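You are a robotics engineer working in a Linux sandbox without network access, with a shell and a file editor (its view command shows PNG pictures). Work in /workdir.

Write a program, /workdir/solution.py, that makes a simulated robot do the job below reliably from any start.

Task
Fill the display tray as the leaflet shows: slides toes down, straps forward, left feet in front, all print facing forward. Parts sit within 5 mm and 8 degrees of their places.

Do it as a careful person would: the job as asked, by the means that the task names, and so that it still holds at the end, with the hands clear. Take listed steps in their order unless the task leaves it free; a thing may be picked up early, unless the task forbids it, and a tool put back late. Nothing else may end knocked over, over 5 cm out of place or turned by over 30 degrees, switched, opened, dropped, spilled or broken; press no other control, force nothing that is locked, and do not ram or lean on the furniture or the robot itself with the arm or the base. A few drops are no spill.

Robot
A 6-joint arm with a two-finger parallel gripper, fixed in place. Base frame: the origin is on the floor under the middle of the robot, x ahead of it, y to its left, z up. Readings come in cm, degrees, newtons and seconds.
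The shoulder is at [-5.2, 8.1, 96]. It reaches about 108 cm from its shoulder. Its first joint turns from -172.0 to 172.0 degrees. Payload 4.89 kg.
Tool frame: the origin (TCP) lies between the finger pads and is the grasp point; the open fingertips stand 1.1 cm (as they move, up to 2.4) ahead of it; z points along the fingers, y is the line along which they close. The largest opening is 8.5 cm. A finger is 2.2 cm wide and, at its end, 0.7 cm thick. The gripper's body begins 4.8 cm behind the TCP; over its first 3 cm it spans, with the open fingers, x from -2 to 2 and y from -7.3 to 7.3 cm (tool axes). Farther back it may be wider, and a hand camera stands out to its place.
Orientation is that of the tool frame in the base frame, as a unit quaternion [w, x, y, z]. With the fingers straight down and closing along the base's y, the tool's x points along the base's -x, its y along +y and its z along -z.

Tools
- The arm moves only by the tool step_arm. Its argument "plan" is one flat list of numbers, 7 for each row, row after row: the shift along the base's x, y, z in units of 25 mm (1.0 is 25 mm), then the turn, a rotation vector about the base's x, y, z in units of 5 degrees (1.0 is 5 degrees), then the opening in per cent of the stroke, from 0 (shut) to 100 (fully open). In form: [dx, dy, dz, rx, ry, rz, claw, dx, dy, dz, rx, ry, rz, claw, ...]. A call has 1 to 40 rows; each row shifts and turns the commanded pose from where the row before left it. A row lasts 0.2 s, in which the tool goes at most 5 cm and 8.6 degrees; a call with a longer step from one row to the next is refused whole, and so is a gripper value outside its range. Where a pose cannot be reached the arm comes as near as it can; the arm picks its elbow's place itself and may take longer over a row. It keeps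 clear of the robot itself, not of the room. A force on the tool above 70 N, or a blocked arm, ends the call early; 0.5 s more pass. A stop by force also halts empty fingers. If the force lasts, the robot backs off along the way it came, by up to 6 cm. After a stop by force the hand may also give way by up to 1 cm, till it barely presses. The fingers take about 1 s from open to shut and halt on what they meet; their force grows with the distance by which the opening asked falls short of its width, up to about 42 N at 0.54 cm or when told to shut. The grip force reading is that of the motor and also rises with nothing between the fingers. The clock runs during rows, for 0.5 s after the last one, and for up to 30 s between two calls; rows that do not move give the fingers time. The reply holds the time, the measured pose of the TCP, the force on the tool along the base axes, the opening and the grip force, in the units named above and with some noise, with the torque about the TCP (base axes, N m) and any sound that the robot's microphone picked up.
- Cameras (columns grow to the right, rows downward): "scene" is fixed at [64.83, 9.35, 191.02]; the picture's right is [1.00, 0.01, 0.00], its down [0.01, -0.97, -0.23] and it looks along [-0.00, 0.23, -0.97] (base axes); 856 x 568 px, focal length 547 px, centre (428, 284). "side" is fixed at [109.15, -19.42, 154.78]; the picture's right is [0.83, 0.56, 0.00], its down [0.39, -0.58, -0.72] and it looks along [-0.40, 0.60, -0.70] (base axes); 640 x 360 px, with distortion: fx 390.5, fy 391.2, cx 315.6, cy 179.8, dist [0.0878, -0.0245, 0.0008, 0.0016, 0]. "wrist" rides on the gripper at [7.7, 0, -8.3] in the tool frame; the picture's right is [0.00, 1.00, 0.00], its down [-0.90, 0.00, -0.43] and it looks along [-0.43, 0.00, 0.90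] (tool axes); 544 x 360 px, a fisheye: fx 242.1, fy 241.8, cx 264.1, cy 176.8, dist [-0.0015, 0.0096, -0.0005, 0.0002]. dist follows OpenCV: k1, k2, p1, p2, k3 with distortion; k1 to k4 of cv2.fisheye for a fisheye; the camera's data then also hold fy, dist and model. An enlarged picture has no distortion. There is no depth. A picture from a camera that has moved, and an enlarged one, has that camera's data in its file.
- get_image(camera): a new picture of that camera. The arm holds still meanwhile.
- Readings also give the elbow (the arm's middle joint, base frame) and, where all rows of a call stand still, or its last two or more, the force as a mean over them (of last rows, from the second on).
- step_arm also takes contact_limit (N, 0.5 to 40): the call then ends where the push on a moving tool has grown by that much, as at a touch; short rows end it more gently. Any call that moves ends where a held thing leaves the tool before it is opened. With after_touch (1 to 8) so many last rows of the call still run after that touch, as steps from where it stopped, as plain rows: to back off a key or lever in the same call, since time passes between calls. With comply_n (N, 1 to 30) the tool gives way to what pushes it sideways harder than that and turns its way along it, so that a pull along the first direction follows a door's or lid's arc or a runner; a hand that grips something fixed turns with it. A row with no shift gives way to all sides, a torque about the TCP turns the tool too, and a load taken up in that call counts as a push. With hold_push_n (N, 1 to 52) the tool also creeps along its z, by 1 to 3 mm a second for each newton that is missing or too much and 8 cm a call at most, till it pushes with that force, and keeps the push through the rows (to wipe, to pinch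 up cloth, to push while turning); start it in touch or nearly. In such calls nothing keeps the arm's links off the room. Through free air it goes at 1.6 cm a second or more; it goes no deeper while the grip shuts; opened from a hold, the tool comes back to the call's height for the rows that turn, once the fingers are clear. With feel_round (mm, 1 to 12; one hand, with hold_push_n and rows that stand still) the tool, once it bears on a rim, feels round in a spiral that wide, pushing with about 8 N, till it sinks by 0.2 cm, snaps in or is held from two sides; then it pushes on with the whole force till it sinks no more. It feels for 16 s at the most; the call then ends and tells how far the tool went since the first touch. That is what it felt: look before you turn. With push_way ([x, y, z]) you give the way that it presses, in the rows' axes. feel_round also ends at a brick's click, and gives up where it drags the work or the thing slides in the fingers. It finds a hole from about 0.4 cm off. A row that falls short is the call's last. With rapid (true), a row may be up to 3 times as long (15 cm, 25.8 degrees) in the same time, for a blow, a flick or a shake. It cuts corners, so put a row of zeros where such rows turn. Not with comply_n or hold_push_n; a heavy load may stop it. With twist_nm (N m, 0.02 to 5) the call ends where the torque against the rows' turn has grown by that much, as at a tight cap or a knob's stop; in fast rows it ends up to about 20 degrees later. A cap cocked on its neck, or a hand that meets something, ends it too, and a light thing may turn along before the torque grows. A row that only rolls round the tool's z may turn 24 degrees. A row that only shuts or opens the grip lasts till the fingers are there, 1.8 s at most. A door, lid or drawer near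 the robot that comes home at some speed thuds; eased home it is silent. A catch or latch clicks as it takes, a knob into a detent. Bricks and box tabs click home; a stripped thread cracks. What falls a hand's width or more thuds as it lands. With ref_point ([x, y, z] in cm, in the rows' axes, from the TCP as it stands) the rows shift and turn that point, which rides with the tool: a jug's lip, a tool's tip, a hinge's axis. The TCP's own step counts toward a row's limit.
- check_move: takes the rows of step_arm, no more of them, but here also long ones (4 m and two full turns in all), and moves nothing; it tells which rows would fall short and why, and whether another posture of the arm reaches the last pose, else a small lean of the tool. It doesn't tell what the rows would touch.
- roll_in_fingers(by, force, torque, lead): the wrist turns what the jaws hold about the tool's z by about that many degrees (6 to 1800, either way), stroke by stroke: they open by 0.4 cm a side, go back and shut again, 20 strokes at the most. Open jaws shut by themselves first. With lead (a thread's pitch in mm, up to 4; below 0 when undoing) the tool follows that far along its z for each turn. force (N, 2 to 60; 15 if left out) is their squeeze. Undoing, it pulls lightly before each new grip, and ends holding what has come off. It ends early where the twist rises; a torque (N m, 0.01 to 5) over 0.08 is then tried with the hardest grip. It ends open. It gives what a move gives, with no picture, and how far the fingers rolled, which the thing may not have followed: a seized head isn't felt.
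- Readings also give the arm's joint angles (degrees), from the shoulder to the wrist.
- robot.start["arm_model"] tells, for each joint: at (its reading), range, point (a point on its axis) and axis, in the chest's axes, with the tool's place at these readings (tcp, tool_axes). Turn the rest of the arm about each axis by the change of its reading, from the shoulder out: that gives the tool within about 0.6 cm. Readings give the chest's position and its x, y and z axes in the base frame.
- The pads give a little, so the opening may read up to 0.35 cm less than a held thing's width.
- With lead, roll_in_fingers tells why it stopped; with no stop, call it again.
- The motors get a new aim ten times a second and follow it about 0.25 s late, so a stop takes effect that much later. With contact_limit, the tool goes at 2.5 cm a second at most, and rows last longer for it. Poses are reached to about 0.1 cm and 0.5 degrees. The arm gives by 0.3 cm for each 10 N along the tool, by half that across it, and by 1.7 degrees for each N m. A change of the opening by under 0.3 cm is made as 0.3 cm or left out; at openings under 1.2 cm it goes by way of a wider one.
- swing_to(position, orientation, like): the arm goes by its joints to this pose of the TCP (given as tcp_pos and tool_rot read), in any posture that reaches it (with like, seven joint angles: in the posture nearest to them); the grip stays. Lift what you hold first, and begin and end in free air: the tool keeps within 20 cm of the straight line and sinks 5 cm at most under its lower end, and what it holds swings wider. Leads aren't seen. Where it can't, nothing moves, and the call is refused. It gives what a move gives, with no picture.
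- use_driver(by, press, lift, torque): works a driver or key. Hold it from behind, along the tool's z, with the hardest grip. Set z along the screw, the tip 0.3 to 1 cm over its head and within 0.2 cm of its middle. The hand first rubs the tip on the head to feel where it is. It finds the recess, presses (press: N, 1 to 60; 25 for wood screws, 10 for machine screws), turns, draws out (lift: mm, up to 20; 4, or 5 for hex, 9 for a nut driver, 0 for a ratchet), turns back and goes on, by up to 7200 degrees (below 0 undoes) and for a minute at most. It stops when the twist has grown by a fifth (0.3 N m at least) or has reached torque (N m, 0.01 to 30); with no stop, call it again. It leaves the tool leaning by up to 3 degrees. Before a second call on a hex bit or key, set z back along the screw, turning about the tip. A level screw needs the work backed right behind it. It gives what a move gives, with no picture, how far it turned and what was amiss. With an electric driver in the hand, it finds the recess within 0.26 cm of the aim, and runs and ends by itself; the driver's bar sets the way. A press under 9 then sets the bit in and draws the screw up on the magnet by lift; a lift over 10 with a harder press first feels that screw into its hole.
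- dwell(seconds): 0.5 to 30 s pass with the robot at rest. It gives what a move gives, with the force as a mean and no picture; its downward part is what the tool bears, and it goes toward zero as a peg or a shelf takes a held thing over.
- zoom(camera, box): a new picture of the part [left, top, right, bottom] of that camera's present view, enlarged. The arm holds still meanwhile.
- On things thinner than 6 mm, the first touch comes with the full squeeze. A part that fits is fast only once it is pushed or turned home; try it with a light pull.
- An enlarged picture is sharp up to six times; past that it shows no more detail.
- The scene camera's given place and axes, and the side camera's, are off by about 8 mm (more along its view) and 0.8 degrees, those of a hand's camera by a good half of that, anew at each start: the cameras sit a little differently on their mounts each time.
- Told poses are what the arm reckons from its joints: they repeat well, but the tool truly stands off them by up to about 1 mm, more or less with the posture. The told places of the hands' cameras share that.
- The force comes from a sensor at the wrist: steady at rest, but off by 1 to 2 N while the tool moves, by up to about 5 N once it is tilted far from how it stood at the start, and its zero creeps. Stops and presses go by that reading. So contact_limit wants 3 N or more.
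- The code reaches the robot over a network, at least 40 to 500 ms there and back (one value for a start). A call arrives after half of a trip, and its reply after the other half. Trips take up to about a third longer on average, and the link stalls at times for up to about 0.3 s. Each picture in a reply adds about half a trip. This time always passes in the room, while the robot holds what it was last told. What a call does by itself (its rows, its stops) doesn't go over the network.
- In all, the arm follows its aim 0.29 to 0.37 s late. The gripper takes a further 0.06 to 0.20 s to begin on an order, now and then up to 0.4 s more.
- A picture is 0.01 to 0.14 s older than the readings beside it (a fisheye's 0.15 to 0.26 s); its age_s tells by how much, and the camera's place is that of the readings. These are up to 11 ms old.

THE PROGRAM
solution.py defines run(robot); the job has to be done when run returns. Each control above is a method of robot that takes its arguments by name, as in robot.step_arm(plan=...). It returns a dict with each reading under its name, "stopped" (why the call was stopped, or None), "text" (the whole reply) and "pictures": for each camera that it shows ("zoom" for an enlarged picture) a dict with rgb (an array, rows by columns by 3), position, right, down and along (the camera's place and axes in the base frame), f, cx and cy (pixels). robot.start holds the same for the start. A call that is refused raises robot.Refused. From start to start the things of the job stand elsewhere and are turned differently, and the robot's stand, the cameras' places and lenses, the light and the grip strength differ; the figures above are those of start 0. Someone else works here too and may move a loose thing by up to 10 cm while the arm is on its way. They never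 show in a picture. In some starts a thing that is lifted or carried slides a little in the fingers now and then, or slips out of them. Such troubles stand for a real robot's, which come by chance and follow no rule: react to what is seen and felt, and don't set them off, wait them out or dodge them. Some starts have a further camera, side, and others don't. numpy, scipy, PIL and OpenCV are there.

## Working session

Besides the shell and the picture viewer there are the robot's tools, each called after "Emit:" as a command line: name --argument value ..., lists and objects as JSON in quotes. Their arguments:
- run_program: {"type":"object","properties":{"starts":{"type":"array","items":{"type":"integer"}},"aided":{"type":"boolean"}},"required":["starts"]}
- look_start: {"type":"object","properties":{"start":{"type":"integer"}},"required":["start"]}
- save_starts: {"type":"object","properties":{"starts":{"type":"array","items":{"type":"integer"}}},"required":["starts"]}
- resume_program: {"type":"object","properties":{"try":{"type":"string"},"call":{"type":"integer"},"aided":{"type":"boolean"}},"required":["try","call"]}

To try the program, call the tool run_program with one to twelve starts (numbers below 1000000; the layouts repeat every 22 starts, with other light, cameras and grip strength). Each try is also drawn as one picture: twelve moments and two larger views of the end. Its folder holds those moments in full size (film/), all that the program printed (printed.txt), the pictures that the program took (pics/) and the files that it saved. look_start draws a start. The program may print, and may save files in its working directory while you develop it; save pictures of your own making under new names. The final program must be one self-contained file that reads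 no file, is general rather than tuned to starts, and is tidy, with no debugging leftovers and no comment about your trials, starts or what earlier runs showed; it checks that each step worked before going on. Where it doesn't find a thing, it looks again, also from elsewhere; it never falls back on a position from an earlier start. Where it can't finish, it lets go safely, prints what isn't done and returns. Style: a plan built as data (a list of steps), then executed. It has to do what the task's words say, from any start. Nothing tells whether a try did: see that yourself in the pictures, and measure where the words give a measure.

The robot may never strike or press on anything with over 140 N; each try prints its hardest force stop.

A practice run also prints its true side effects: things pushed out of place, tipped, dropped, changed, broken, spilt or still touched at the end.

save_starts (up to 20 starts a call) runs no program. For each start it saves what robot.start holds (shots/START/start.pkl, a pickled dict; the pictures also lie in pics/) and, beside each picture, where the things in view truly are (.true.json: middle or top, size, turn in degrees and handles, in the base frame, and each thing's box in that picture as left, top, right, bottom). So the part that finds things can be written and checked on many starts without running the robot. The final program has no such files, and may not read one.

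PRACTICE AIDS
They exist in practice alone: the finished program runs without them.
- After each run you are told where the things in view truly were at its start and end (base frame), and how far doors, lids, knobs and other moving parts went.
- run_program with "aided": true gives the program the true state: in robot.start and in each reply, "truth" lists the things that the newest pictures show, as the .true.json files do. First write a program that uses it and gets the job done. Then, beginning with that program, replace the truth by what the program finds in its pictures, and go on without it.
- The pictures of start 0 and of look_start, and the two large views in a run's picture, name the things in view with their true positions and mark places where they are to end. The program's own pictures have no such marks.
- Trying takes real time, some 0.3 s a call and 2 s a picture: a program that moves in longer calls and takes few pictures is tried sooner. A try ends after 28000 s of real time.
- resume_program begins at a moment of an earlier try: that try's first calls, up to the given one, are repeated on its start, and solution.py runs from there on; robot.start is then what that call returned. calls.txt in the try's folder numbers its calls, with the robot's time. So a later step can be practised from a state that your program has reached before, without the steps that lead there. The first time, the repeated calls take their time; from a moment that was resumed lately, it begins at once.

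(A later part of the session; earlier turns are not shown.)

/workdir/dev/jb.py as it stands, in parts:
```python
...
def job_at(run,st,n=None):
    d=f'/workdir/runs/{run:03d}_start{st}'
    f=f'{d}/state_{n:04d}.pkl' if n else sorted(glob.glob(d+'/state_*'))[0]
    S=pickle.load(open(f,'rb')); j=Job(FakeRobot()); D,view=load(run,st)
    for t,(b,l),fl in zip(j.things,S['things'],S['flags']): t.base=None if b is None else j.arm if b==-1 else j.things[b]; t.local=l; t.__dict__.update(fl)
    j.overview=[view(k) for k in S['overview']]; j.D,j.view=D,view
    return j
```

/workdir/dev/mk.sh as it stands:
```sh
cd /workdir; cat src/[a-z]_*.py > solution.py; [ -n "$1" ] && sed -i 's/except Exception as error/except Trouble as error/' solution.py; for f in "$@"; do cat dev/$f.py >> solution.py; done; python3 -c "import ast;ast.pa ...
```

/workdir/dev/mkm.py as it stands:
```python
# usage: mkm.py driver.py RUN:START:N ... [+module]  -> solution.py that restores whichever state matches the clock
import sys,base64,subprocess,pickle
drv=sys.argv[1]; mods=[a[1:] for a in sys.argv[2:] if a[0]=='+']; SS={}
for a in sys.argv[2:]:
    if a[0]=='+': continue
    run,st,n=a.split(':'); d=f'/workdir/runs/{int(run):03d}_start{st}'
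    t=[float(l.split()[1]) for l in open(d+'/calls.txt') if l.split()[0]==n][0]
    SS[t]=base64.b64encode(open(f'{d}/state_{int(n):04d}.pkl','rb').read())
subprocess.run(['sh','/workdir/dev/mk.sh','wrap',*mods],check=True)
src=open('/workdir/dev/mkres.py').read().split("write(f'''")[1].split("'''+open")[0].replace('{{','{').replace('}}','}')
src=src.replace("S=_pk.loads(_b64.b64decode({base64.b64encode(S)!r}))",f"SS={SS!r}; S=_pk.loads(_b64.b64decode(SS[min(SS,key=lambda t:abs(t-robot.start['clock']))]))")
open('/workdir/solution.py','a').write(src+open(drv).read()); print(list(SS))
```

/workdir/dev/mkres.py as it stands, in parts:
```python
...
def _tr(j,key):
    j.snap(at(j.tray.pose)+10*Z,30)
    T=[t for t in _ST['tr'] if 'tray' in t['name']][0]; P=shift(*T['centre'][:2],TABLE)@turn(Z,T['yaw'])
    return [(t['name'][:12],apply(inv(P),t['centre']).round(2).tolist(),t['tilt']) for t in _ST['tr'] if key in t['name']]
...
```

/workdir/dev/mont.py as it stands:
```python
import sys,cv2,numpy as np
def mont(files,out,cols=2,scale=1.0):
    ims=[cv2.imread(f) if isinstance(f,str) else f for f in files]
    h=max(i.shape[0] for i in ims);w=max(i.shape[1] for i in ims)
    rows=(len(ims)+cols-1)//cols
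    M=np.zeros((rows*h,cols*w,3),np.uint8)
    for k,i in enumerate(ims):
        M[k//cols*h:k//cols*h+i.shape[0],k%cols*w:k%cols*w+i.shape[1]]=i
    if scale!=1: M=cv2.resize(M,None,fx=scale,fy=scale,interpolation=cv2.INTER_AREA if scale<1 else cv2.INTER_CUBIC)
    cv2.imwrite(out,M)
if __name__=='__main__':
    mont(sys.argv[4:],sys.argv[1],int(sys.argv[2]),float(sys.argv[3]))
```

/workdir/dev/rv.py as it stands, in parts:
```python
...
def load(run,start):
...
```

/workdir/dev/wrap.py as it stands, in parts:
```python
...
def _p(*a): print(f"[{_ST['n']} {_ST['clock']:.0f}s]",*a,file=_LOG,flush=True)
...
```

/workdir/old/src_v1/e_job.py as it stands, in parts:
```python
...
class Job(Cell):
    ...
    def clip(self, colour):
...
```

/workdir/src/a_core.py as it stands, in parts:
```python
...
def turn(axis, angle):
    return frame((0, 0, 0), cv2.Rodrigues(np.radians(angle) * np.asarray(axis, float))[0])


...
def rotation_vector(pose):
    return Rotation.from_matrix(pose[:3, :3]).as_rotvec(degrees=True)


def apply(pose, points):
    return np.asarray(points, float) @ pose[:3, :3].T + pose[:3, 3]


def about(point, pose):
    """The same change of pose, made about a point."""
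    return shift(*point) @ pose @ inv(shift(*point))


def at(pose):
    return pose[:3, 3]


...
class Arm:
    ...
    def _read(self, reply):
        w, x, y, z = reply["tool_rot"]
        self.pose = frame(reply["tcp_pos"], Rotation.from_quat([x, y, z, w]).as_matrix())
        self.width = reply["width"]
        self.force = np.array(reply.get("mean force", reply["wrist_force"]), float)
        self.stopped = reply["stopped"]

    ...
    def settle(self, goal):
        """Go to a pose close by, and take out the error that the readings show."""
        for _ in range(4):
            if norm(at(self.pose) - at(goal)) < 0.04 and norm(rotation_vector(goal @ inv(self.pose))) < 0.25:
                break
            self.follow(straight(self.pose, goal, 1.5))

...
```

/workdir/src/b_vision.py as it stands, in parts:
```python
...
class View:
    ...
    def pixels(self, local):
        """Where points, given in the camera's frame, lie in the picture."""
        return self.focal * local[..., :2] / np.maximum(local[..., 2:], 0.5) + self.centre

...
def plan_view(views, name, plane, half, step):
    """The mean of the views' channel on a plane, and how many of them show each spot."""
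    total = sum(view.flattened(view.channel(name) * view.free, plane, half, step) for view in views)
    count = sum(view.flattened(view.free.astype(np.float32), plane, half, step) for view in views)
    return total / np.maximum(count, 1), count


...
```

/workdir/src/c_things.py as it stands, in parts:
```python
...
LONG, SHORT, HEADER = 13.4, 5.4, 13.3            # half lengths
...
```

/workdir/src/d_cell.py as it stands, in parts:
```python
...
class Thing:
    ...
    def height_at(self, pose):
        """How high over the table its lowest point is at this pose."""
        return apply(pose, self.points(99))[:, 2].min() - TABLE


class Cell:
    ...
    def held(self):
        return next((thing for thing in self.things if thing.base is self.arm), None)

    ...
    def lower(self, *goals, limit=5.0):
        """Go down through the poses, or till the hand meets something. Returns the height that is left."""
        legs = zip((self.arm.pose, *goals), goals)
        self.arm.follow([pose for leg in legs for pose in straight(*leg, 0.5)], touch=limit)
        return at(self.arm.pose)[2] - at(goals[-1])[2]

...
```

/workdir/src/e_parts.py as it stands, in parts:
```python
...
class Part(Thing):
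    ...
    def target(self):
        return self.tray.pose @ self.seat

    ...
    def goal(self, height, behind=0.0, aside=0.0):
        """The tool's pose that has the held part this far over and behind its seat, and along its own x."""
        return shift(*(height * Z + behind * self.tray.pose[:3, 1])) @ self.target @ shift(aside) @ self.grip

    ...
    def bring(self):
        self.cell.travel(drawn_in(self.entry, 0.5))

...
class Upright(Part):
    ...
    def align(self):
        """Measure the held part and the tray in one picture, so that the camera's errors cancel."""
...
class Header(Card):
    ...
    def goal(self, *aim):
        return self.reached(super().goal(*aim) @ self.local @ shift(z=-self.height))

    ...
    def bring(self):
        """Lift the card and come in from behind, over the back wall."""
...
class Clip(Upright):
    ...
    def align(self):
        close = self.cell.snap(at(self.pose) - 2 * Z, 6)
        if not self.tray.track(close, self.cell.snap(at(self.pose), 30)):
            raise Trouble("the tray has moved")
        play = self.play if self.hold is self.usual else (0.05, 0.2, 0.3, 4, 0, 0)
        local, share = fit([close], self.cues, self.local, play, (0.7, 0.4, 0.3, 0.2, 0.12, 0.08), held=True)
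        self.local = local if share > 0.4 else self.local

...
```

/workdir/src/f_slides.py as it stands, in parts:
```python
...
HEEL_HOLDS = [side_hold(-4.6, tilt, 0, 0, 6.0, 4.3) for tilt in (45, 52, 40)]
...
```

```bash
cd /workdir && awk '/STEP left short/{f=1} f' runs/046_start122/log.txt | grep -v "fit track" | cut -c1-150 | head -64; echo; awk '/STEP right short/{f=1} f' runs/046_start139/log.txt | grep -v "fit track" | cut -c1-150 | head -30
```

```text
[66 128s] STEP left short divider
[70 138s]   scan examine<find line [(0.69, [69.0, 34.1], 43)]
[70 138s]   fit examine<find [26, 27] [ 0.05 -0.05  0.    0.    0.   -0.18] 0.99
[72 140s]   fit take<advance [28] [-0.02  0.    0.    0.    0.    0.14] 1.0
[73 143s]   lower take<advance left 0.03 off [-0.04  0.02 -0.03  0.11  0.04  0.39] F [-0.15 -0.02  0.16] w 1.84
[75 146s]   grip seize<seize 0.0 -> 0.29
[78 153s]    held short divide centre err [-0.12 -0.02 -0.34] tilt err 3
[78 153s]   fit align<feed [29] [-0.   -0.    0.   -0.    0.01  0.  ] 0.9
[82 160s]    STOP row  touch [-0.2, 0.3, -0.3] w 0.29
[82 160s]   lower feed<put left 6.79 off [-0.04 -0.01 -6.79  0.16 -0.44 -0.  ] F [-0.2  0.3 -0.3] w 0.29
[84 162s]    held short divide centre err [-0.14 -0.01 -0.25] tilt err 3
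[84 162s]   fit align<feed [30] [-0.    0.02  0.    0.    0.01  0.06] 0.96
[86 167s]    STOP row  touch [0.0, 0.5, -0.8] w 0.29
[86 167s]   lower feed<put left 6.61 off [-0.05  0.02 -6.61 -0.11  0.2  -0.16] F [ 0.   0.5 -0.8] w 0.29
[88 169s]    held short divide centre err [-0.14 -0.   -0.31] tilt err 3
[88 169s]   fit align<feed [31] [-0.   -0.   -0.   -0.    0.01  0.09] 1.0
[93 176s]    STOP row  touch [0.2, 1.0, 0.9] w 0.29
[93 176s]   lower feed<put left 9.79 off [-0.04  0.   -9.79  0.12 -0.32 -0.26] F [0.2 1.  0.9] w 0.29
[95 178s]    truth display tray [ 44.1  64.8  79.6 -44.    0. ] from [ 44.4  64.8  79.6 -44.    0. ]
[95 178s]    held short divide centre err [-0.14  0.01 -0.28] tilt err 3
[95 178s]   fit align<feed [32] [-0.    0.01  0.    0.    0.01  0.01] 0.95
[100 185s]    STOP row  touch [-0.4, 1.3, 0.9] w 0.29
[100 185s]   lower feed<put left 9.76 off [-0.03 -0.01 -9.76 -0.17  0.06  0.14] F [-0.4  1.3  0.9] w 0.29
[102 186s]    held short divide centre err [-0.12 -0.03 -0.26] tilt err 4
[102 186s]   fit align<feed [33] [-0.    0.01  0.    0.    0.01  0.  ] 0.89
[107 194s]    STOP row  touch [-0.3, 0.6, -0.4] w 0.29
[107 194s]   lower feed<put left 7.18 off [-0.05 -0.02 -7.18 -0.47  0.19 -0.12] F [-0.3  0.6 -0.4] w 0.29
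[108 196s] TROUBLE ('it catches on its way in',) put<advance
[109 198s]   grip note_loss<recover 0.0 -> 0.29
[112 203s]    truth long divider [ 43.6  64.5  79.1 -43.    0. ] from [ 44.1  64.6  79.1 -44.    0. ]
[112 203s]    held short divide centre err [-0.17 -0.01 -0.27] tilt err 3
[112 203s]   held_side set_down<advance 0
[114 214s]    STOP row  touch [-0.3, 0.3, 0.9] w 0.29
[114 214s]   lower stand_down<set_down left 0.59 off [ 0.09 -0.   -0.59 -0.28 -0.12 -0.19] F [-1.04  1.23  9.41] w 0.29
[115 216s]   grip set_down<advance 1.3 -> 1.27
[117 218s]   grip set_down<advance 2.5 -> 2.48
[119 221s]   sight_standing set_down<advance 0.27 true [array([-0.07, -0.35])]
[121 226s]   grip seize<seize 0.0 -> 0.29
[124 234s]    held short divide centre err [-0.51  0.05 -0.46] tilt err 4
[124 234s]   fit align<feed [36] [-0.    0.01 -0.   -0.    0.    0.12] 0.83
[129 241s]    STOP row  touch [0.0, 0.4, 1.1] w 0.29
[129 241s]   lower feed<put left 9.88 off [ 0.03 -0.04 -9.88  0.14 -0.29  0.24] F [0.  0.4 1.1] w 0.29
[131 242s]    held short divide centre err [-0.52 -0.02 -0.47] tilt err 4
[131 242s]   fit align<feed [37] [-0.    0.01 -0.   -0.    0.    0.1 ] 0.8
[136 249s]    STOP row  touch [0.4, 0.3, 0.6] w 0.29
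[136 249s]   lower feed<put left 9.82 off [-0.02 -0.02 -9.82 -0.17 -0.17 -0.18] F [0.4 0.3 0.6] w 0.29
[138 251s]    held short divide centre err [-0.51  0.01 -0.41] tilt err 5
[138 251s]   fit align<feed [38] [-0.    0.02 -0.   -0.    0.    0.02] 0.86
[143 258s]    STOP row  touch [-0.2, 0.7, 1.3] w 0.29
[143 258s]   lower feed<put left 9.87 off [ 0.02 -0.   -9.87 -0.17 -0.16  0.25] F [-0.2  0.7  1.3] w 0.29
[145 260s]    truth display tray [ 43.8  64.8  79.6 -43.    0. ] from [ 44.1  64.8  79.6 -44.    0. ]
[145 260s]    held short divide centre err [-0.55 -0.08 -0.43] tilt err 5
[145 260s]   fit align<feed [39] [-0.   -0.   -0.   -0.    0.    0.09] 0.83
[150 267s]    STOP row  touch [0.1, 0.1, 1.3] w 0.29
[150 267s]   lower feed<put left 9.84 off [-0.03 -0.04 -9.84  0.21  0.13 -0.29] F [0.1 0.1 1.3] w 0.29
[152 268s]    held short divide centre err [-0.61 -0.05 -0.41] tilt err 5
[152 268s]   fit align<feed [40] [-0.   -0.   -0.   -0.    0.    0.03] 0.78
[157 275s]    STOP row  touch [0.3, 0.3, 1.2] w 0.29
[157 275s]   lower feed<put left 9.79 off [-0.04  0.04 -9.79  0.26  0.03  0.18] F [0.3 0.3 1.2] w 0.29
[158 277s] TROUBLE ('it catches on its way in',) put<advance
[159 278s]   grip note_loss<recover 0.0 -> 0.29
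[162 283s]    held short divide centre err [-0.6  -0.02 -0.51] tilt err 5
[162 283s]   held_side set_down<advance 0
[164 294s]    STOP row  touch [0.2, 0.0, 0.1] w 0.29

[115 222s] STEP right short divider
[119 231s]   scan examine<find line [(0.65, [88.2, 22.6], 44)]
[119 231s]   fit examine<find [40, 41] [-0.24  0.03  0.    0.    0.    0.2 ] 0.96
[121 233s]   fit take<advance [42] [-0.    0.01  0.    0.    0.   -0.01] 0.91
[122 236s]   lower take<advance left -0.01 off [-0.03 -0.01  0.01  0.02  0.26  0.01] F [ 0.7  -0.12  0.22] w 1.85
[124 239s]   grip seize<seize 0.0 -> 0.26
[127 245s]    held short divide centre err [-0.09  0.01 -0.44] tilt err 4
[127 245s]   fit align<feed [43] [-0.   -0.04  0.   -0.    0.    0.03] 0.83
[132 252s]    STOP row  touch [1.2, 0.1, 0.7] w 0.26
[132 252s]   lower feed<put left 9.83 off [ 0.05 -0.03 -9.83  0.09  0.15  0.19] F [1.2 0.1 0.7] w 0.26
[134 254s]    held short divide centre err [-0.1   0.05 -0.42] tilt err 5
[134 254s]   fit align<feed [44] [-0.  0.  0. -0.  0. -0.] 0.83
[139 262s]    STOP row  touch [0.3, -0.2, -0.9] w 0.26
[139 262s]   lower feed<put left 7.62 off [ 0.02 -0.01 -7.62  0.05  0.26  0.27] F [ 0.3 -0.2 -0.9] w 0.26
[141 263s]    truth display tray [ 59.5  59.9  79.6 -48.    0. ] from [ 59.3  60.1  79.6 -48.    0. ]
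[141 263s]    truth long divider [ 59.2  59.6  79.1 -49.    0. ] from [ 59.1  59.9  79.1 -48.    0. ]
[141 263s]    held short divide centre err [-0.12  0.02 -0.44] tilt err 5
[141 263s]   fit align<feed [45] [-0.   -0.   -0.    0.    0.    0.01] 0.83
[146 270s]    STOP row  touch [1.1, -0.4, 1.2] w 0.26
[146 270s]   lower feed<put left 9.86 off [ 0.04  0.04 -9.86  0.09  0.16  0.  ] F [ 1.1 -0.4  1.2] w 0.26
[148 272s]    held short divide centre err [-0.13  0.08 -0.42] tilt err 4
[148 272s]   fit align<feed [46] [ 0.    0.01 -0.   -0.    0.   -0.  ] 0.77
[153 279s]    STOP row  touch [1.0, -0.2, 1.1] w 0.26
[153 279s]   lower feed<put left 9.84 off [ 0.11  0.   -9.84  0.09  0.16 -0.04] F [ 1.  -0.2  1.1] w 0.26
[155 280s]    held short divide centre err [-0.17  0.03 -0.4 ] tilt err 5
[155 280s]   fit align<feed [47] [-0.  0.  0. -0.  0. -0.] 0.83
[159 286s]    STOP row  touch [0.9, -0.2, 0.7] w 0.26
[159 286s]   lower feed<put left 9.85 off [ 0.07 -0.04 -9.85  0.09  0.16  0.05] F [ 0.9 -0.2  0.7] w 0.26
[160 288s] TROUBLE ('it catches on its way in',) put<advance
[161 289s]   grip note_loss<recover 0.0 -> 0.26
```

```bash
cd /workdir && awk '/STEP orange left/{f=1} f' runs/046_start138/log.txt | grep -v "fit track" | cut -c1-150 | head -24; python3 dev/rv.py 46 122 2 1.2 0 29p 29 && cp v/a.png v/b.png
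```

```text
[316 675s] STEP orange left slide
[318 680s]   scan examine<find orange [(0.98, [20.8, 90.0], 120)]
[318 680s]   fit examine<find [88] [-0.09 -0.08  0.    0.    0.   -1.48] 0.47
[318 680s]   fit examine<find [88] [-0.2   0.1   0.    0.    0.    1.46] 0.22
[318 680s]   fit examine<find [88] [ 0.   -0.01  0.    0.    0.    0.13] 0.47
[318 680s]   choose_hold take<advance carry 0 room 2.0 to [-39.92 -11.76  -0.  ]
[320 684s]   fit take<advance [89] [ 0.08  0.09  0.    0.    0.   -1.3 ] 0.38
[321 688s]   lower take<advance left -0.08 off [ 0.02  0.02  0.08 -0.06  0.22  0.41] F [-0.19  0.97  0.47] w 7.44
[322 690s]   grip seize<take 0.0 -> 3.48
[324 692s]    held orange left- centre err [ 0.   -0.09 -0.16] tilt err 0
[324 692s]   fit fitted<sight [90] [ 0.02 -0.13 -0.   -1.31 -0.09 -0.47] 0.88
[326 701s]   lower lay<set_down left 0.12 off [-0.04  0.06 -0.12  0.05 -0.05  0.14] F [0.25 1.95 3.12] w 3.39
[327 702s]   grip open_and_leave<lay 7.4 -> 7.41
[330 709s]   scan examine<find orange [(0.91, [19.9, 89.9], 130)]
[330 709s]   fit examine<find [91] [-0.02  0.31  0.    0.    0.    4.38] 0.26
[330 709s]   fit examine<find [91] [ 0.12 -0.35  0.    0.    0.   -0.63] 0.47
[330 709s]   fit examine<find [91] [-0.   -0.    0.    0.    0.   -0.04] 0.47
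[330 709s]   choose_hold take<advance heel 0
[332 717s]   fit take<advance [92] [-0.16 -0.04  0.    0.    0.    0.57] 0.51
[333 720s]   lower take<advance left 0.03 off [-0.01 -0.03 -0.06 -0.02 -0.08 -0.13] F [ 2.1   0.69 -1.46] w 6.0
[334 723s]   grip seize<take 0.0 -> 2.55
[336 725s]    held orange left- centre err [ 0.06  0.13 -0.04] tilt err 1
[336 725s]   fit fitted<sight [93] [-0.05  0.14  0.01  1.17 -0.02  0.67] 0.9
[337 728s]    STOP row  10: the held thing left the tool; the commanded pose is now the m [1.6, 0.9, -1.6] w 0.0
```

View /workdir/v/b.png

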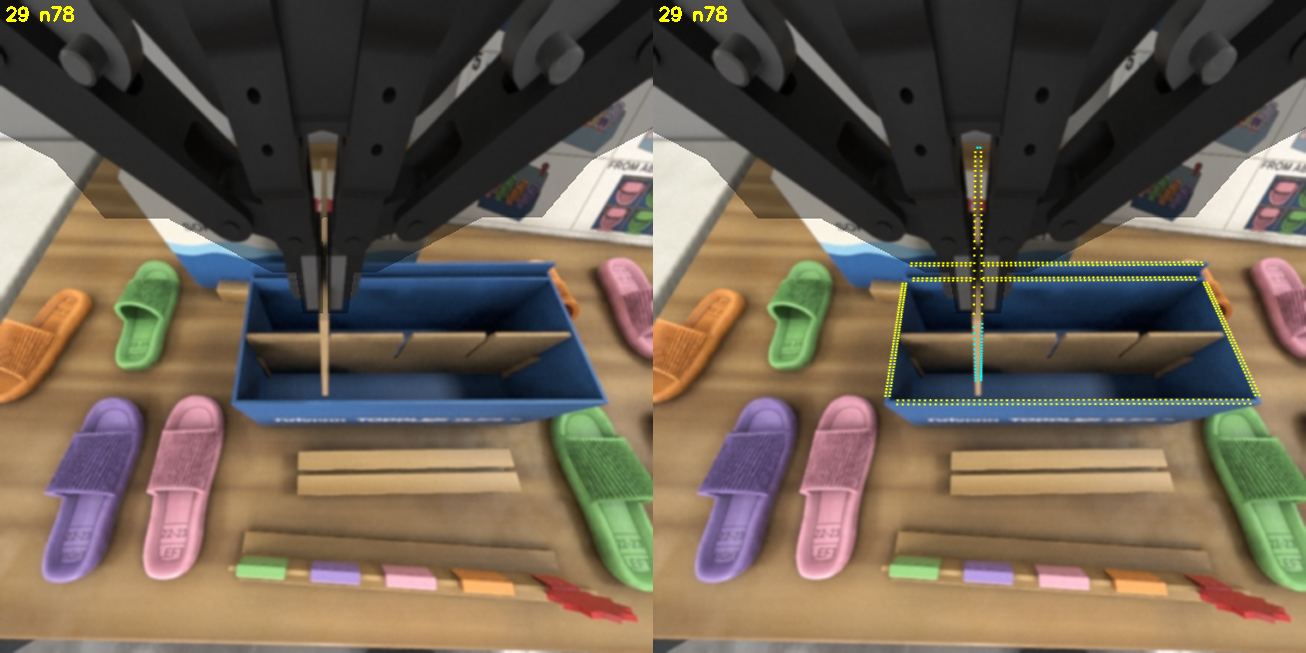

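View /workdir/runs/046_start138/film.png

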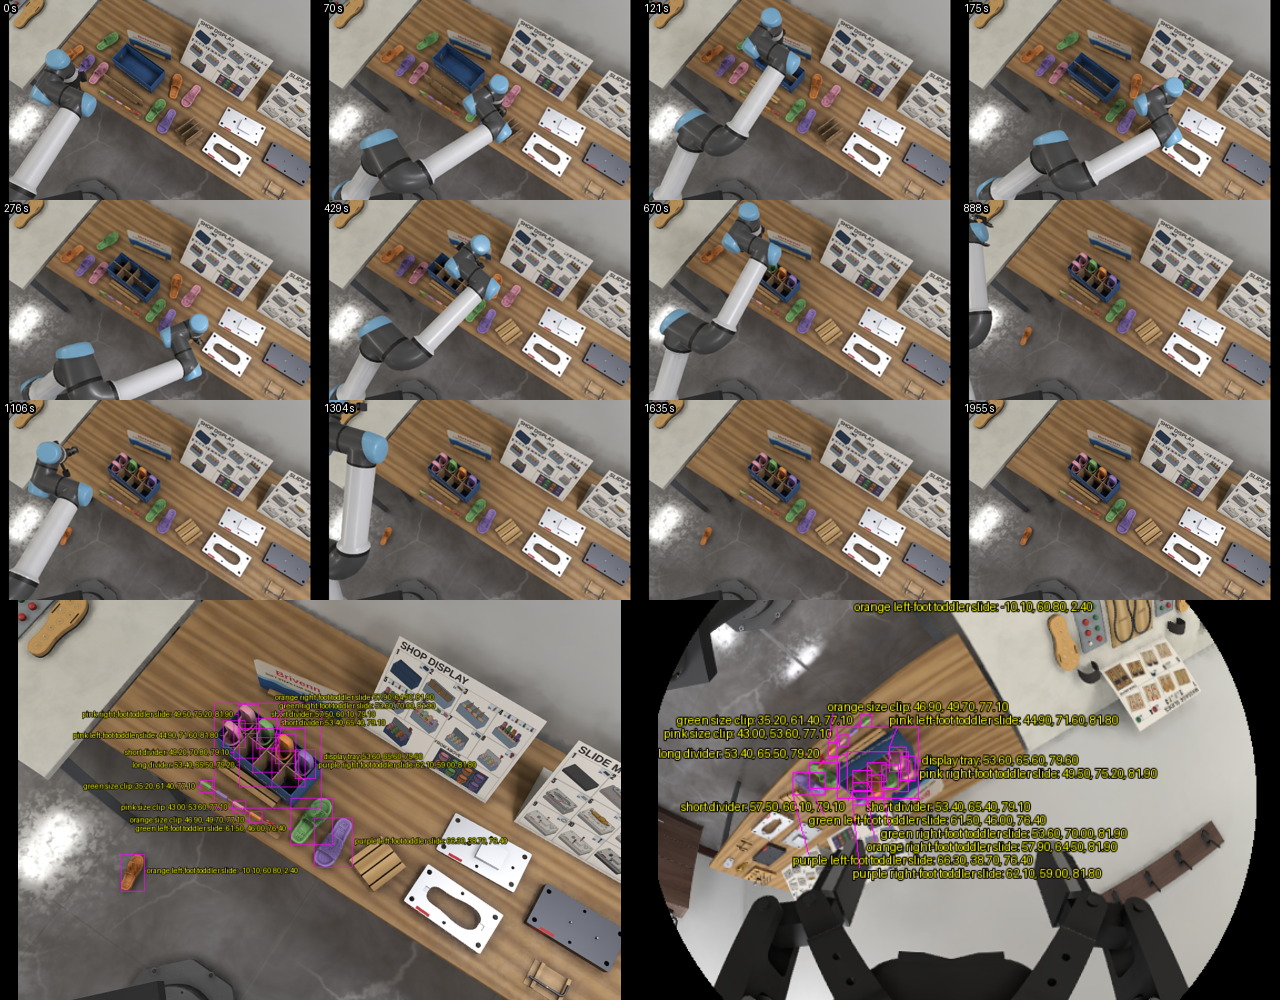

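```bash
cd /workdir && cat dev/jb.py; cat dev/drops.py | head -30; ls runs/046_start138/state* | tail -12; cat dev/st.py | head -20
```

```text
exec(open('/workdir/dev/rv.py').read().split("if __name__")[0])
class FakeRobot:
    start=dict(tool_rot=[0,0,1,0],tcp_pos=[19,41,108],width=8.5,wrist_force=[0,0,0],stopped=None)
def job_at(run,st,n=None):
    d=f'/workdir/runs/{run:03d}_start{st}'
    f=f'{d}/state_{n:04d}.pkl' if n else sorted(glob.glob(d+'/state_*'))[0]
    S=pickle.load(open(f,'rb')); j=Job(FakeRobot()); D,view=load(run,st)
    for t,(b,l),fl in zip(j.things,S['things'],S['flags']): t.base=None if b is None else j.arm if b==-1 else j.things[b]; t.local=l; t.__dict__.update(fl)
    j.overview=[view(k) for k in S['overview']]; j.D,j.view=D,view
    return j
exec(open('/workdir/dev/rv.py').read().split("if __name__")[0])
np.set_printoptions(suppress=True,precision=2,linewidth=200)
import os
def drops(run,pat=''):
    for d in sorted(glob.glob(f'/workdir/runs/{run:03d}_start*'),key=lambda d:int(d.split('start')[1])):
        if not os.path.exists(d+'/drops.pkl'): continue
        st=int(d.split('start')[1]); D,view=load(run,st)
        for e in pickle.load(open(d+'/drops.pkl','rb')):
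            if re.search(pat,e['name']): yield st,e,view,D
import re
if __name__=='__main__':
    ims=[]
    for st,e,view,D in drops(int(sys.argv[1]),sys.argv[2]):
        v=view(e['views'][int(sys.argv[3])]); im=show(v,[],float(sys.argv[4])); cv2.putText(im,f"{st} {e['name'][:6]}",(5,16),0,0.55,(0,255,255),2); ims.append(im)
    mont(ims,'/workdir/v/a.png',int(sys.argv[5]))
runs/046_start138/state_0316.pkl
runs/046_start138/state_0324.pkl
runs/046_start138/state_0328.pkl
runs/046_start138/state_0336.pkl
runs/046_start138/state_0342.pkl
runs/046_start138/state_0396.pkl
runs/046_start138/state_0450.pkl
runs/046_start138/state_0505.pkl
runs/046_start138/state_0559.pkl
runs/046_start138/state_0613.pkl
runs/046_start138/state_0667.pkl
runs/046_start138/state_0721.pkl
exec(open('/workdir/dev/rv.py').read().split("if __name__")[0])
np.set_printoptions(suppress=True,precision=2,linewidth=200)
class FakeRobot:
    start=dict(tool_rot=[0,0,1,0],tcp_pos=[19,41,108],width=8.5,wrist_force=[0,0,0],stopped=None)
def state(run,start,n):
    D,view=load(run,start); S=pickle.load(open(f'/workdir/runs/{int(run):03d}_start{start}/state_{n:04d}.pkl','rb'))
    j=Job(FakeRobot())
    for t,(b,l) in zip([t for t in j.things if t is not j.leaflet or int(run)>15],S['things']): t.base=None if b is None else j.arm if b==-1 else [t for t in j.things if t is not j.leaflet or int(run)>15][b]; t.local=l
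    j.wrist.error,j.wrist.gain=S['cam']; j.overview=[view(k) for k in S['overview']]
    return j,D,view
```

```bash
cd /workdir && cat > /tmp/p.py <<'EOF'
exec(open('/workdir/dev/jb.py').read())
np.set_printoptions(suppress=True,precision=1,linewidth=200)
import matplotlib
EOF
cat > /tmp/p.py <<'EOF'
exec(open('/workdir/dev/jb.py').read())
np.set_printoptions(suppress=True,precision=1,linewidth=200)
j=job_at(46,138,336); j.arm.pose=j.D['views'][93]['tool']; j.arm.width=2.55; j.arm.gap=0
p=j.held; p.hold=HEEL_HOLDS[0]
def go(poses):
    last=j.arm.pose
    for i,t in enumerate(poses):
        c=apply(t@p.local,p.middle)
        print(i+1,apply(inv(j.tray.pose),c),'low',round(p.height_at(t@p.local),1),'step',round(norm(at(t)-at(last)),1),round(norm(rotation_vector(t@inv(last))),1)); last=t
j.go=go
print(apply(inv(j.tray.pose),apply(p.pose,p.middle)))
p.bring()
im=plan_view(j.overview,'wood',j.tray.pose,160,0.5)[0]
cv2.imwrite('/workdir/v/a.png',cv2.resize((im[::-1]*255).astype(np.uint8),None,fx=2,fy=2))
EOF
python3 /tmp/p.py
```

```text
[-39.8 -11.7   8.5]
1 [-39.8 -11.7  11.6] low 9.0 step 3.1 0.0
2 [-39.8 -11.7  14.7] low 12.2 step 3.1 0.0
3 [-39.8 -11.7  17.9] low 15.3 step 3.1 0.0
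4 [-39.8 -11.7  21. ] low 18.5 step 3.1 0.0
5 [-39.8 -11.7  24.2] low 21.6 step 3.1 0.0
6 [-39.8 -11.7  27.3] low 24.8 step 3.1 0.0
7 [-39.8 -11.7  30.5] low 27.9 step 3.1 0.0
8 [-39.8 -11.7  33.6] low 31.0 step 3.1 0.0
9 [-38.  -10.8  33.6] low 30.9 step 1.7 6.3
10 [-36.1  -9.9  33.5] low 30.7 step 1.7 6.3
11 [-34.2  -9.1  33.4] low 30.3 step 1.7 6.3
12 [-32.4  -8.4  33.3] low 29.9 step 1.7 6.3
13 [-30.5  -7.8  33.1] low 29.4 step 1.6 6.3
14 [-28.7  -7.2  32.9] low 28.8 step 1.6 6.3
15 [-26.8  -6.7  32.7] low 28.2 step 1.6 6.3
16 [-25.   -6.2  32.4] low 27.6 step 1.6 6.3
17 [-23.3  -5.8  32.1] low 27.0 step 1.6 6.3
18 [-21.5  -5.4  31.9] low 26.4 step 1.6 6.3
19 [-19.9  -5.1  31.6] low 25.7 step 1.6 6.3
20 [-18.2  -4.9  31.3] low 25.1 step 1.6 6.3
21 [-16.6  -4.6  30.9] low 24.4 step 1.6 6.3
22 [-15.1  -4.5  30.6] low 23.8 step 1.6 6.3
23 [-13.6  -4.3  30.3] low 23.2 step 1.6 6.3
24 [-12.1  -4.2  30. ] low 22.7 step 1.6 6.3
25 [-10.7  -4.1  29.7] low 22.1 step 1.6 6.2
26 [-9.3 -4.  29.4] low 21.6 step 1.6 6.2
27 [-8.  -3.9 29.1] low 21.2 step 1.6 6.2
28 [-6.7 -3.9 28.8] low 20.8 step 1.6 6.2
29 [-5.5 -3.9 28.6] low 20.5 step 1.6 6.2
30 [-4.3 -3.8 28.3] low 20.2 step 1.5 6.2
31 [-3.1 -3.8 28.1] low 20.0 step 1.5 6.2
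32 [-2.  -3.7 28. ] low 19.8 step 1.5 6.2
33 [-0.9 -3.7 27.8] low 19.7 step 1.5 6.2
34 [ 0.2 -3.7 27.7] low 19.7 step 1.5 6.2
35 [ 1.3 -3.6 27.6] low 19.8 step 1.5 6.2
36 [ 2.4 -3.6 27.6] low 19.9 step 1.5 6.2
37 [ 3.4 -3.5 27.6] low 20.1 step 1.5 6.2
38 [ 3.4 -3.5 25.7] low 18.3 step 1.9 0.0
39 [ 3.4 -3.5 23.8] low 16.4 step 1.9 0.0
```

View /workdir/v/a.png

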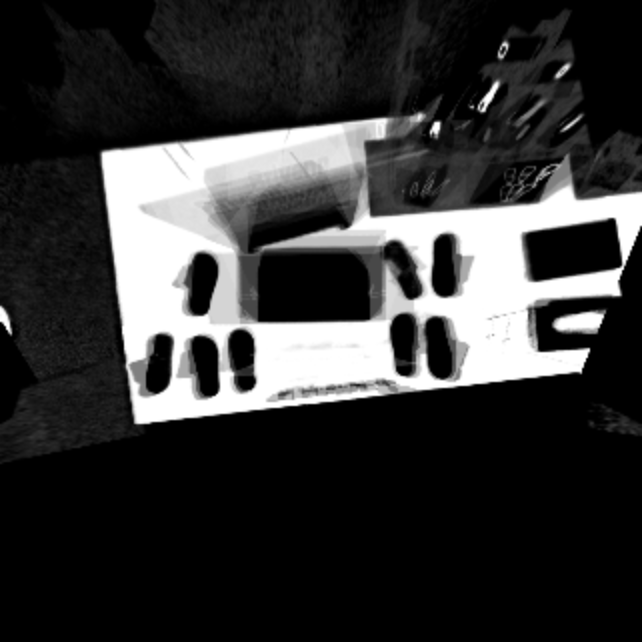

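```bash
cd /workdir && cat > dev/held.py <<'EOF'
exec(open('/workdir/dev/rv.py').read().split("if __name__")[0])
np.set_printoptions(suppress=True,precision=2,linewidth=200)
import os
def cases(runs,key,first=False):
    for run in runs:
        for d in sorted(glob.glob(f'/workdir/runs/{run:03d}_start*')):
            if not os.path.exists(d+'/dev.pkl'): continue
            st=int(d.split('start')[1]); D,view=load(run,st); seen=set()
            for f in D['fits']:
                if f['who'].startswith('align') and f['held'] and f['part'] and key in f['part']:
                    if first and f['part'] in seen: continue
                    seen.add(f['part']); m=D['views'][f['views'][0]]
                    c=apply(m['tool']@f['start'],(0,0,-4.75))
                    T=[t for t in m['truth'] or [] if 'divider' in t['name'] and norm(t['centre']-c)<2.5]
                    if not T: continue
                    yield run,st,f,view,apply(inv(m['tool']@f['start']),T[0]['centre'])+4.75*Z,T[0]['tilt']
EOF
cat > /tmp/h.py <<'EOF'
exec(open('/workdir/dev/held.py').read())
import sys
key=sys.argv[1]; ims=[]
half=LONG if key=='long' else SHORT
for run,st,f,view,err,tilt in cases([46,32],key,True):
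    if key=='short' and tilt<2 and 'middle' not in f['part']: continue
    v=view(f['views'][0]); loc=inv(v.pose)@v.tool@f['start']
    im=cv2.resize(np.clip(v.rgb[...,::-1],0,255).astype(np.uint8),None,fx=2,fy=2,interpolation=cv2.INTER_CUBIC)
    pts=[(x,0,z) for x,z in ((-half,0),(half,0),(-half,-9.5),(half,-9.5))]+([(x+d,0,0) for x in (-6.8,0,6.8) for d in (-.17,.17)] if key=='long' else [])
    P=(v.pixels(apply(loc,pts))+.5)*2-.5
    for u,w in P:
        if abs(w)<3000: cv2.line(im,(int(u)+16,int(round(w))),(int(u)+26,int(round(w))),(0,255,255),1)
    u=int(v.pixels(apply(inv(v.pose)@v.tool,(0,0,2)))[0]*2); im=np.ascontiguousarray(im[::-1,u-36:u+36][:,::-1])
    cv2.putText(im,f"{st} {tilt}",(2,14),0,0.5,(0,255,255),1); ims.append(im[:(1100 if key=='long' else 720)])
print(len(ims),v.focal,v.rgb.shape)
cv2.imwrite('/workdir/v/a.png',np.hstack(ims[:22]))
EOF
python3 /tmp/h.py short && cp v/a.png v/b.png && python3 /tmp/h.py long
```

```text
23 224.1 (544, 544, 3)
19 225.8 (544, 544, 3)
```

View /workdir/v/b.png

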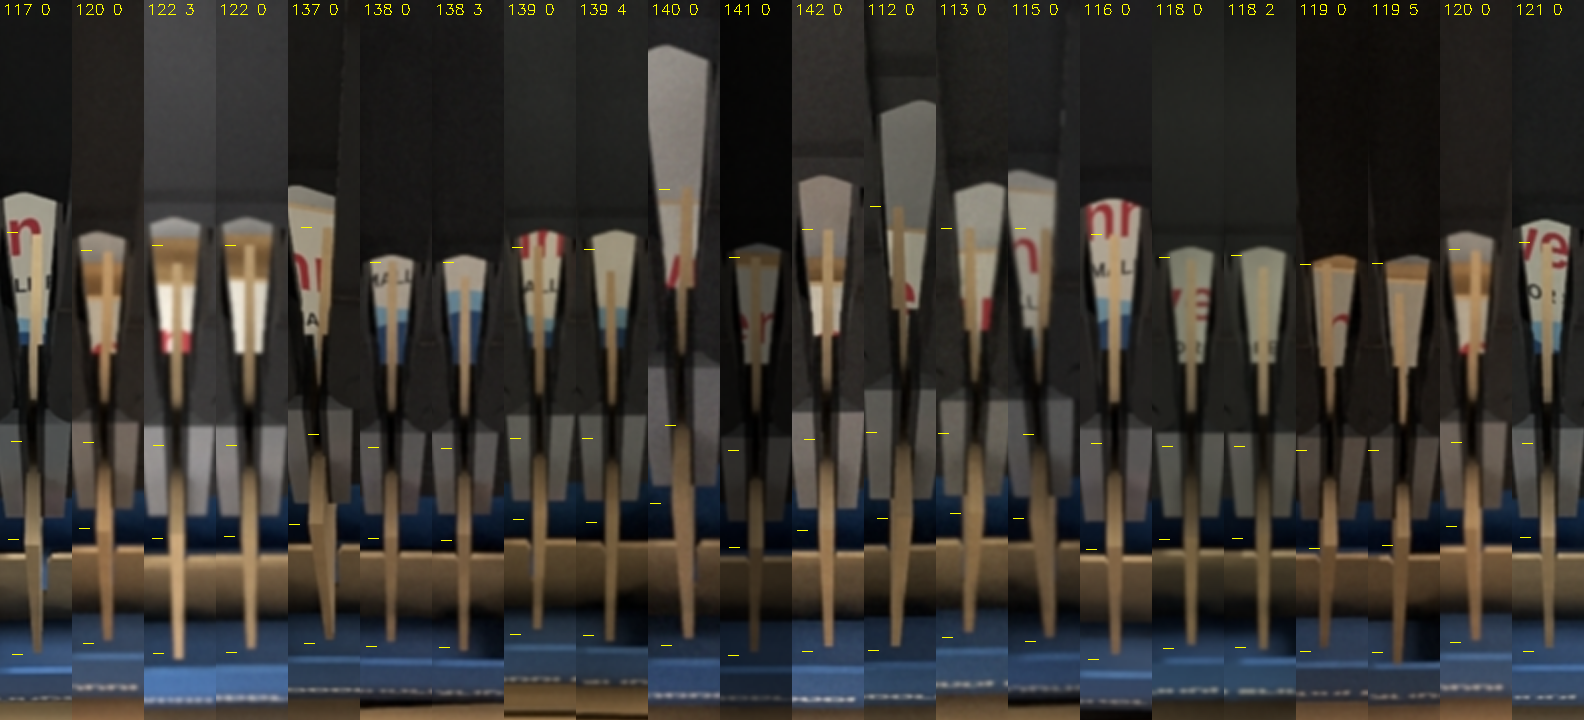

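View /workdir/v/a.png

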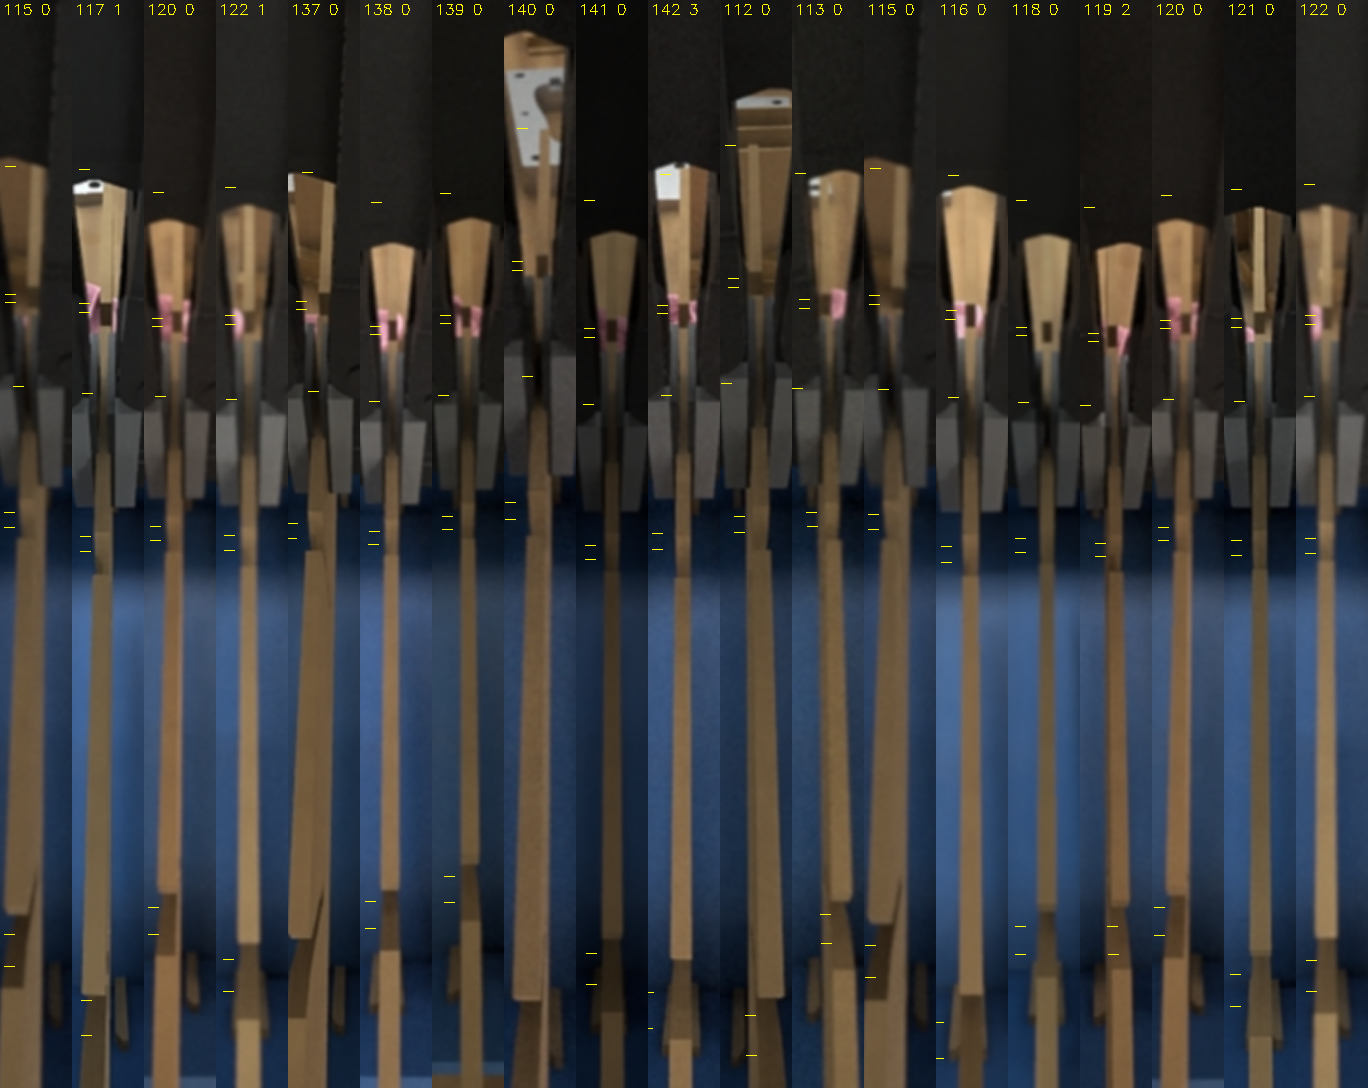

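```bash
cd /workdir && awk '/STEP long/{f=1} f' runs/046_start142/log.txt | grep -v "fit track" | cut -c1-150 | head -40; ls runs/046_start142/state* | head -3;  ls runs/046_start122/state* | head -5
cat > dev/d_mom.py <<'EOF'

def _mom(j,p,tag):
    r=j.robot.step_arm(plan=[0.,0,0,0,0,0,0]*3); j.arm._read(r)
    R=p.target[:3,:3]; T=_tr(j,'divider'); c=apply(inv(j.tray.pose),apply(p.pose,p.middle))
    _p('M',tag,'h',round(at(inv(p.target)@p.pose)[2],2),'F',np.array(r.get('mean force',r['wrist_force']))@R,'M',np.array(r['moment'])@R,min(T,key=lambda t:norm(np.array(t[1])-c))[1:], [k for k in r if 'mom' in k or 'torq' in k])
    return (np.array(r['moment'])@R)[1]
def drive(j):
    p=j.held; p.bring(); p.align(); j.arm.settle(p.goal(11.4)); m0=_mom(j,p,'free'); _mom(j,p,'free')
    for k in range(7):
        left=j.lower(p.goal(-0.1)); m=_mom(j,p,'stop')-m0
        if left<0.5: break
        h=at(inv(p.target)@p.pose)[2]
        pivot=(0,0,-9.5+(9.7-h)/2)
        d=about(pivot,turn(Y,-0.8*np.sign(m)))
        p.local=p.local@d
        j.arm.settle(p.goal(h)); _mom(j,p,'turned')
EOF
python3 dev/mkm.py dev/d_mom.py 46:142:47 46:122:76
```

```text
[37 86s] STEP long divider
[41 93s]   scan examine<find line [(0.61, [37.6, 58.5], -42)]
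[41 93s]   fit examine<find [19, 20] [-0.15  0.03  0.    0.    0.    0.05] 0.96
[43 98s]   fit take<advance [21] [-0.   -0.08  0.    0.    0.   -0.03] 0.91
[44 102s]   lower take<advance left 0.02 off [ 0.04 -0.   -0.02 -0.26 -0.02  0.22] F [-0.29 -0.12  0.23] w 2.52
[46 105s]   grip seize<seize 0.0 -> 0.29
[49 111s]    held long divider centre err [ 0.13  0.03 -0.36] tilt err 3
[49 111s]   fit align<feed [22] [ 0.   -0.12 -0.    0.   -0.    0.24] 0.94
[54 120s]    STOP row  touch [0.0, 0.1, -0.4] w 0.29
[54 120s]   lower feed<put left 2.74 off [-0.07  0.02 -2.74 -0.17 -0.16  0.18] F [ 0.   0.1 -0.4] w 0.29
[56 122s]    held long divider centre err [ 0.2   0.13 -0.45] tilt err 4
[56 122s]   fit align<feed [23] [-0.    0.02 -0.    0.   -0.01  0.1 ] 0.98
[61 131s]    STOP row  touch [0.1, 0.1, -0.7] w 0.29
[61 131s]   lower feed<put left 2.67 off [-0.06  0.01 -2.67 -0.17 -0.16  0.15] F [ 0.1  0.1 -0.7] w 0.29
[63 133s]    held long divider centre err [ 0.15  0.09 -0.45] tilt err 4
[63 133s]   fit align<feed [24] [ 0.   -0.   -0.   -0.   -0.    0.06] 0.96
[68 142s]    STOP row  touch [0.4, -0.6, -1.7] w 0.29
[68 142s]   lower feed<put left 0.41 off [-0.06  0.07 -0.41 -0.13  0.56  0.11] F [ 0.01 -0.87  4.57] w 0.29
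[69 142s]    truth display tray [ 47.3  68.2  79.8 -44.    1. ] from [ 47.4  68.4  79.6 -44.    0. ]
[69 142s]    held long divider centre err [ 0.19  0.18 -0.39] tilt err 2
[69 142s]   fit align<feed [25] [ 0.   -0.   -0.    0.   -0.    0.09] 0.94
[73 150s]    STOP row  touch [-0.4, 0.2, -1.5] w 0.29
[73 150s]   lower feed<put left 5.06 off [ 0.08 -0.09 -5.06  0.03 -0.87 -0.06] F [-0.4  0.2 -1.5] w 0.29
[75 152s]    truth display tray [ 47.1  68.3  79.6 -44.    0. ] from [ 47.3  68.2  79.8 -44.    1. ]
[75 152s]    SLIP long divider [3.32 0.08 5.09 2.43] [3.49 0.01 4.94 1.16]
[75 152s]    held long divider centre err [ 0.02  0.11 -0.24] tilt err 1
[75 152s]   fit align<feed [26] [-0.   -0.01 -0.   -0.    0.   -0.14] 0.94
[80 163s]   lower feed<put left 0.05 off [-0.    0.03 -0.05  0.26  0.28 -0.09] F [-0.12 -0.01 -0.08] w 0.29
[81 163s]    held long divider centre err [ 0.04  0.12 -0.22] tilt err 1
[81 163s]   fit align<feed [27] [-0.    0.03 -0.    0.   -0.    0.12] 0.91
[86 173s]    STOP row  touch [-0.4, -0.3, 1.3] w 0.29
[86 173s]   lower feed<put left 0.28 off [-0.05  0.06 -0.28 -0.06  0.41 -0.13] F [ 0.13 -0.77  4.22] w 0.29
[87 175s]   grip let_go<put 1.8 -> 1.79
[92 186s]   fit measure<judge [28, 29] [-0.02  0.03 -0.05 -1.32 -0.06  0.15] 0.96
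[92 186s]   sits advance<_ipart long divider True err [-0.02  0.03 -0.05 -1.32 -0.06  0.15] true [ 0.03 -0.29  5.1 ] (0, 0)
[92 186s] STEP left short divider
[96 197s]   scan examine<find line [(0.54, [72.6, 36.0], 44)]
[96 197s]   fit examine<find [30, 31] [-0.   -0.06  0.    0.    0.   -0.07] 0.97
[98 199s]   fit take<advance [32] [-0.01  0.05  0.    0.    0.    0.19] 1.0
[99 203s]   lower take<advance left -0.02 off [ 0.01  0.02  0.02 -0.28 -0.24  0.13] F [ 0.15  0.07 -0.18] w 1.85
runs/046_start142/state_0037.pkl
runs/046_start142/state_0047.pkl
runs/046_start142/state_0088.pkl
runs/046_start122/state_0037.pkl
runs/046_start122/state_0047.pkl
runs/046_start122/state_0062.pkl
runs/046_start122/state_0066.pkl
runs/046_start122/state_0076.pkl
[107.2, 147.3]
```

Emit:
resume_program --try "046_start142" --call 47 --aided true

```text
start 142: the program ran to its end; ended at 206 s after 75 calls; force stops 0; side effects: show long is still touched; picture: runs/047_start142/film.png
truly, at the start (base frame, cm): display tray middle [47.4, 68.4, 79.6], turned -44.0 degrees; long divider middle [37.5, 58.6, 79.2], turned -42.0 degrees; short divider middle [72.7, 36.1, 79.2], turned 44.0 degrees; short divider middle [75.1, 33.5, 79.2], turned 44.0 degrees; short divider middle [77.5, 31.0, 79.2], turned 44.0 degrees; pink left-foot toddler slide middle [22.7, 72.0, 76.4], turned -47.0 degrees; pink right-foot toddler slide middle [72.3, 48.8, 76.4], turned 152.0 degrees; pink size clip middle [32.5, 50.7, 77.1], turned -48.0 degrees; green left-foot toddler slide middle [50.9, 42.4, 76.4], turned -49.0 degrees; green right-foot toddler slide middle [34.5, 90.3, 76.4], turned -5.0 degrees; green size clip middle [25.1, 58.8, 77.1], turned -48.0 degrees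; orange left-foot toddler slide middle [18.2, 94.0, 76.4], turned 132.0 degrees; orange right-foot toddler slide middle [63.9, 56.5, 76.4], turned -37.0 degrees; orange size clip middle [36.2, 46.6, 77.1], turned -48.0 degrees; purple left-foot toddler slide middle [60.6, 35.0, 76.4], turned 131.0 degrees; purple right-foot toddler slide middle [17.2, 78.1, 76.4], turned -49.0 degrees
truly, at the end (base frame, cm): display tray middle [48.0, 67.5, 79.6], turned -43.0 degrees; long divider middle [47.9, 67.4, 85.5], turned -44.0 degrees; short divider middle [72.7, 36.1, 79.2], turned 44.0 degrees; short divider middle [75.1, 33.5, 79.2], turned 44.0 degrees; short divider middle [77.5, 31.0, 79.2], turned 44.0 degrees; pink left-foot toddler slide middle [22.7, 72.0, 76.4], turned -47.0 degrees; pink right-foot toddler slide middle [72.3, 48.8, 76.4], turned 152.0 degrees; pink size clip middle [32.5, 50.7, 77.1], turned -48.0 degrees; green left-foot toddler slide middle [50.9, 42.4, 76.4], turned -49.0 degrees; green right-foot toddler slide middle [34.5, 90.3, 76.4], turned -5.0 degrees; green size clip middle [25.1, 58.8, 77.1], turned -48.0 degrees; orange left-foot toddler slide middle [18.2, 94.0, 76.4], turned 132.0 degrees; orange right-foot toddler slide middle [63.9, 56.5, 76.4], turned -37.0 degrees; orange size clip middle [36.2, 46.6, 77.1], turned -48.0 degrees; purple left-foot toddler slide middle [60.6, 35.0, 76.4], turned 131.0 degrees; purple right-foot toddler slide middle [17.2, 78.1, 76.4], turned -49.0 degrees
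```

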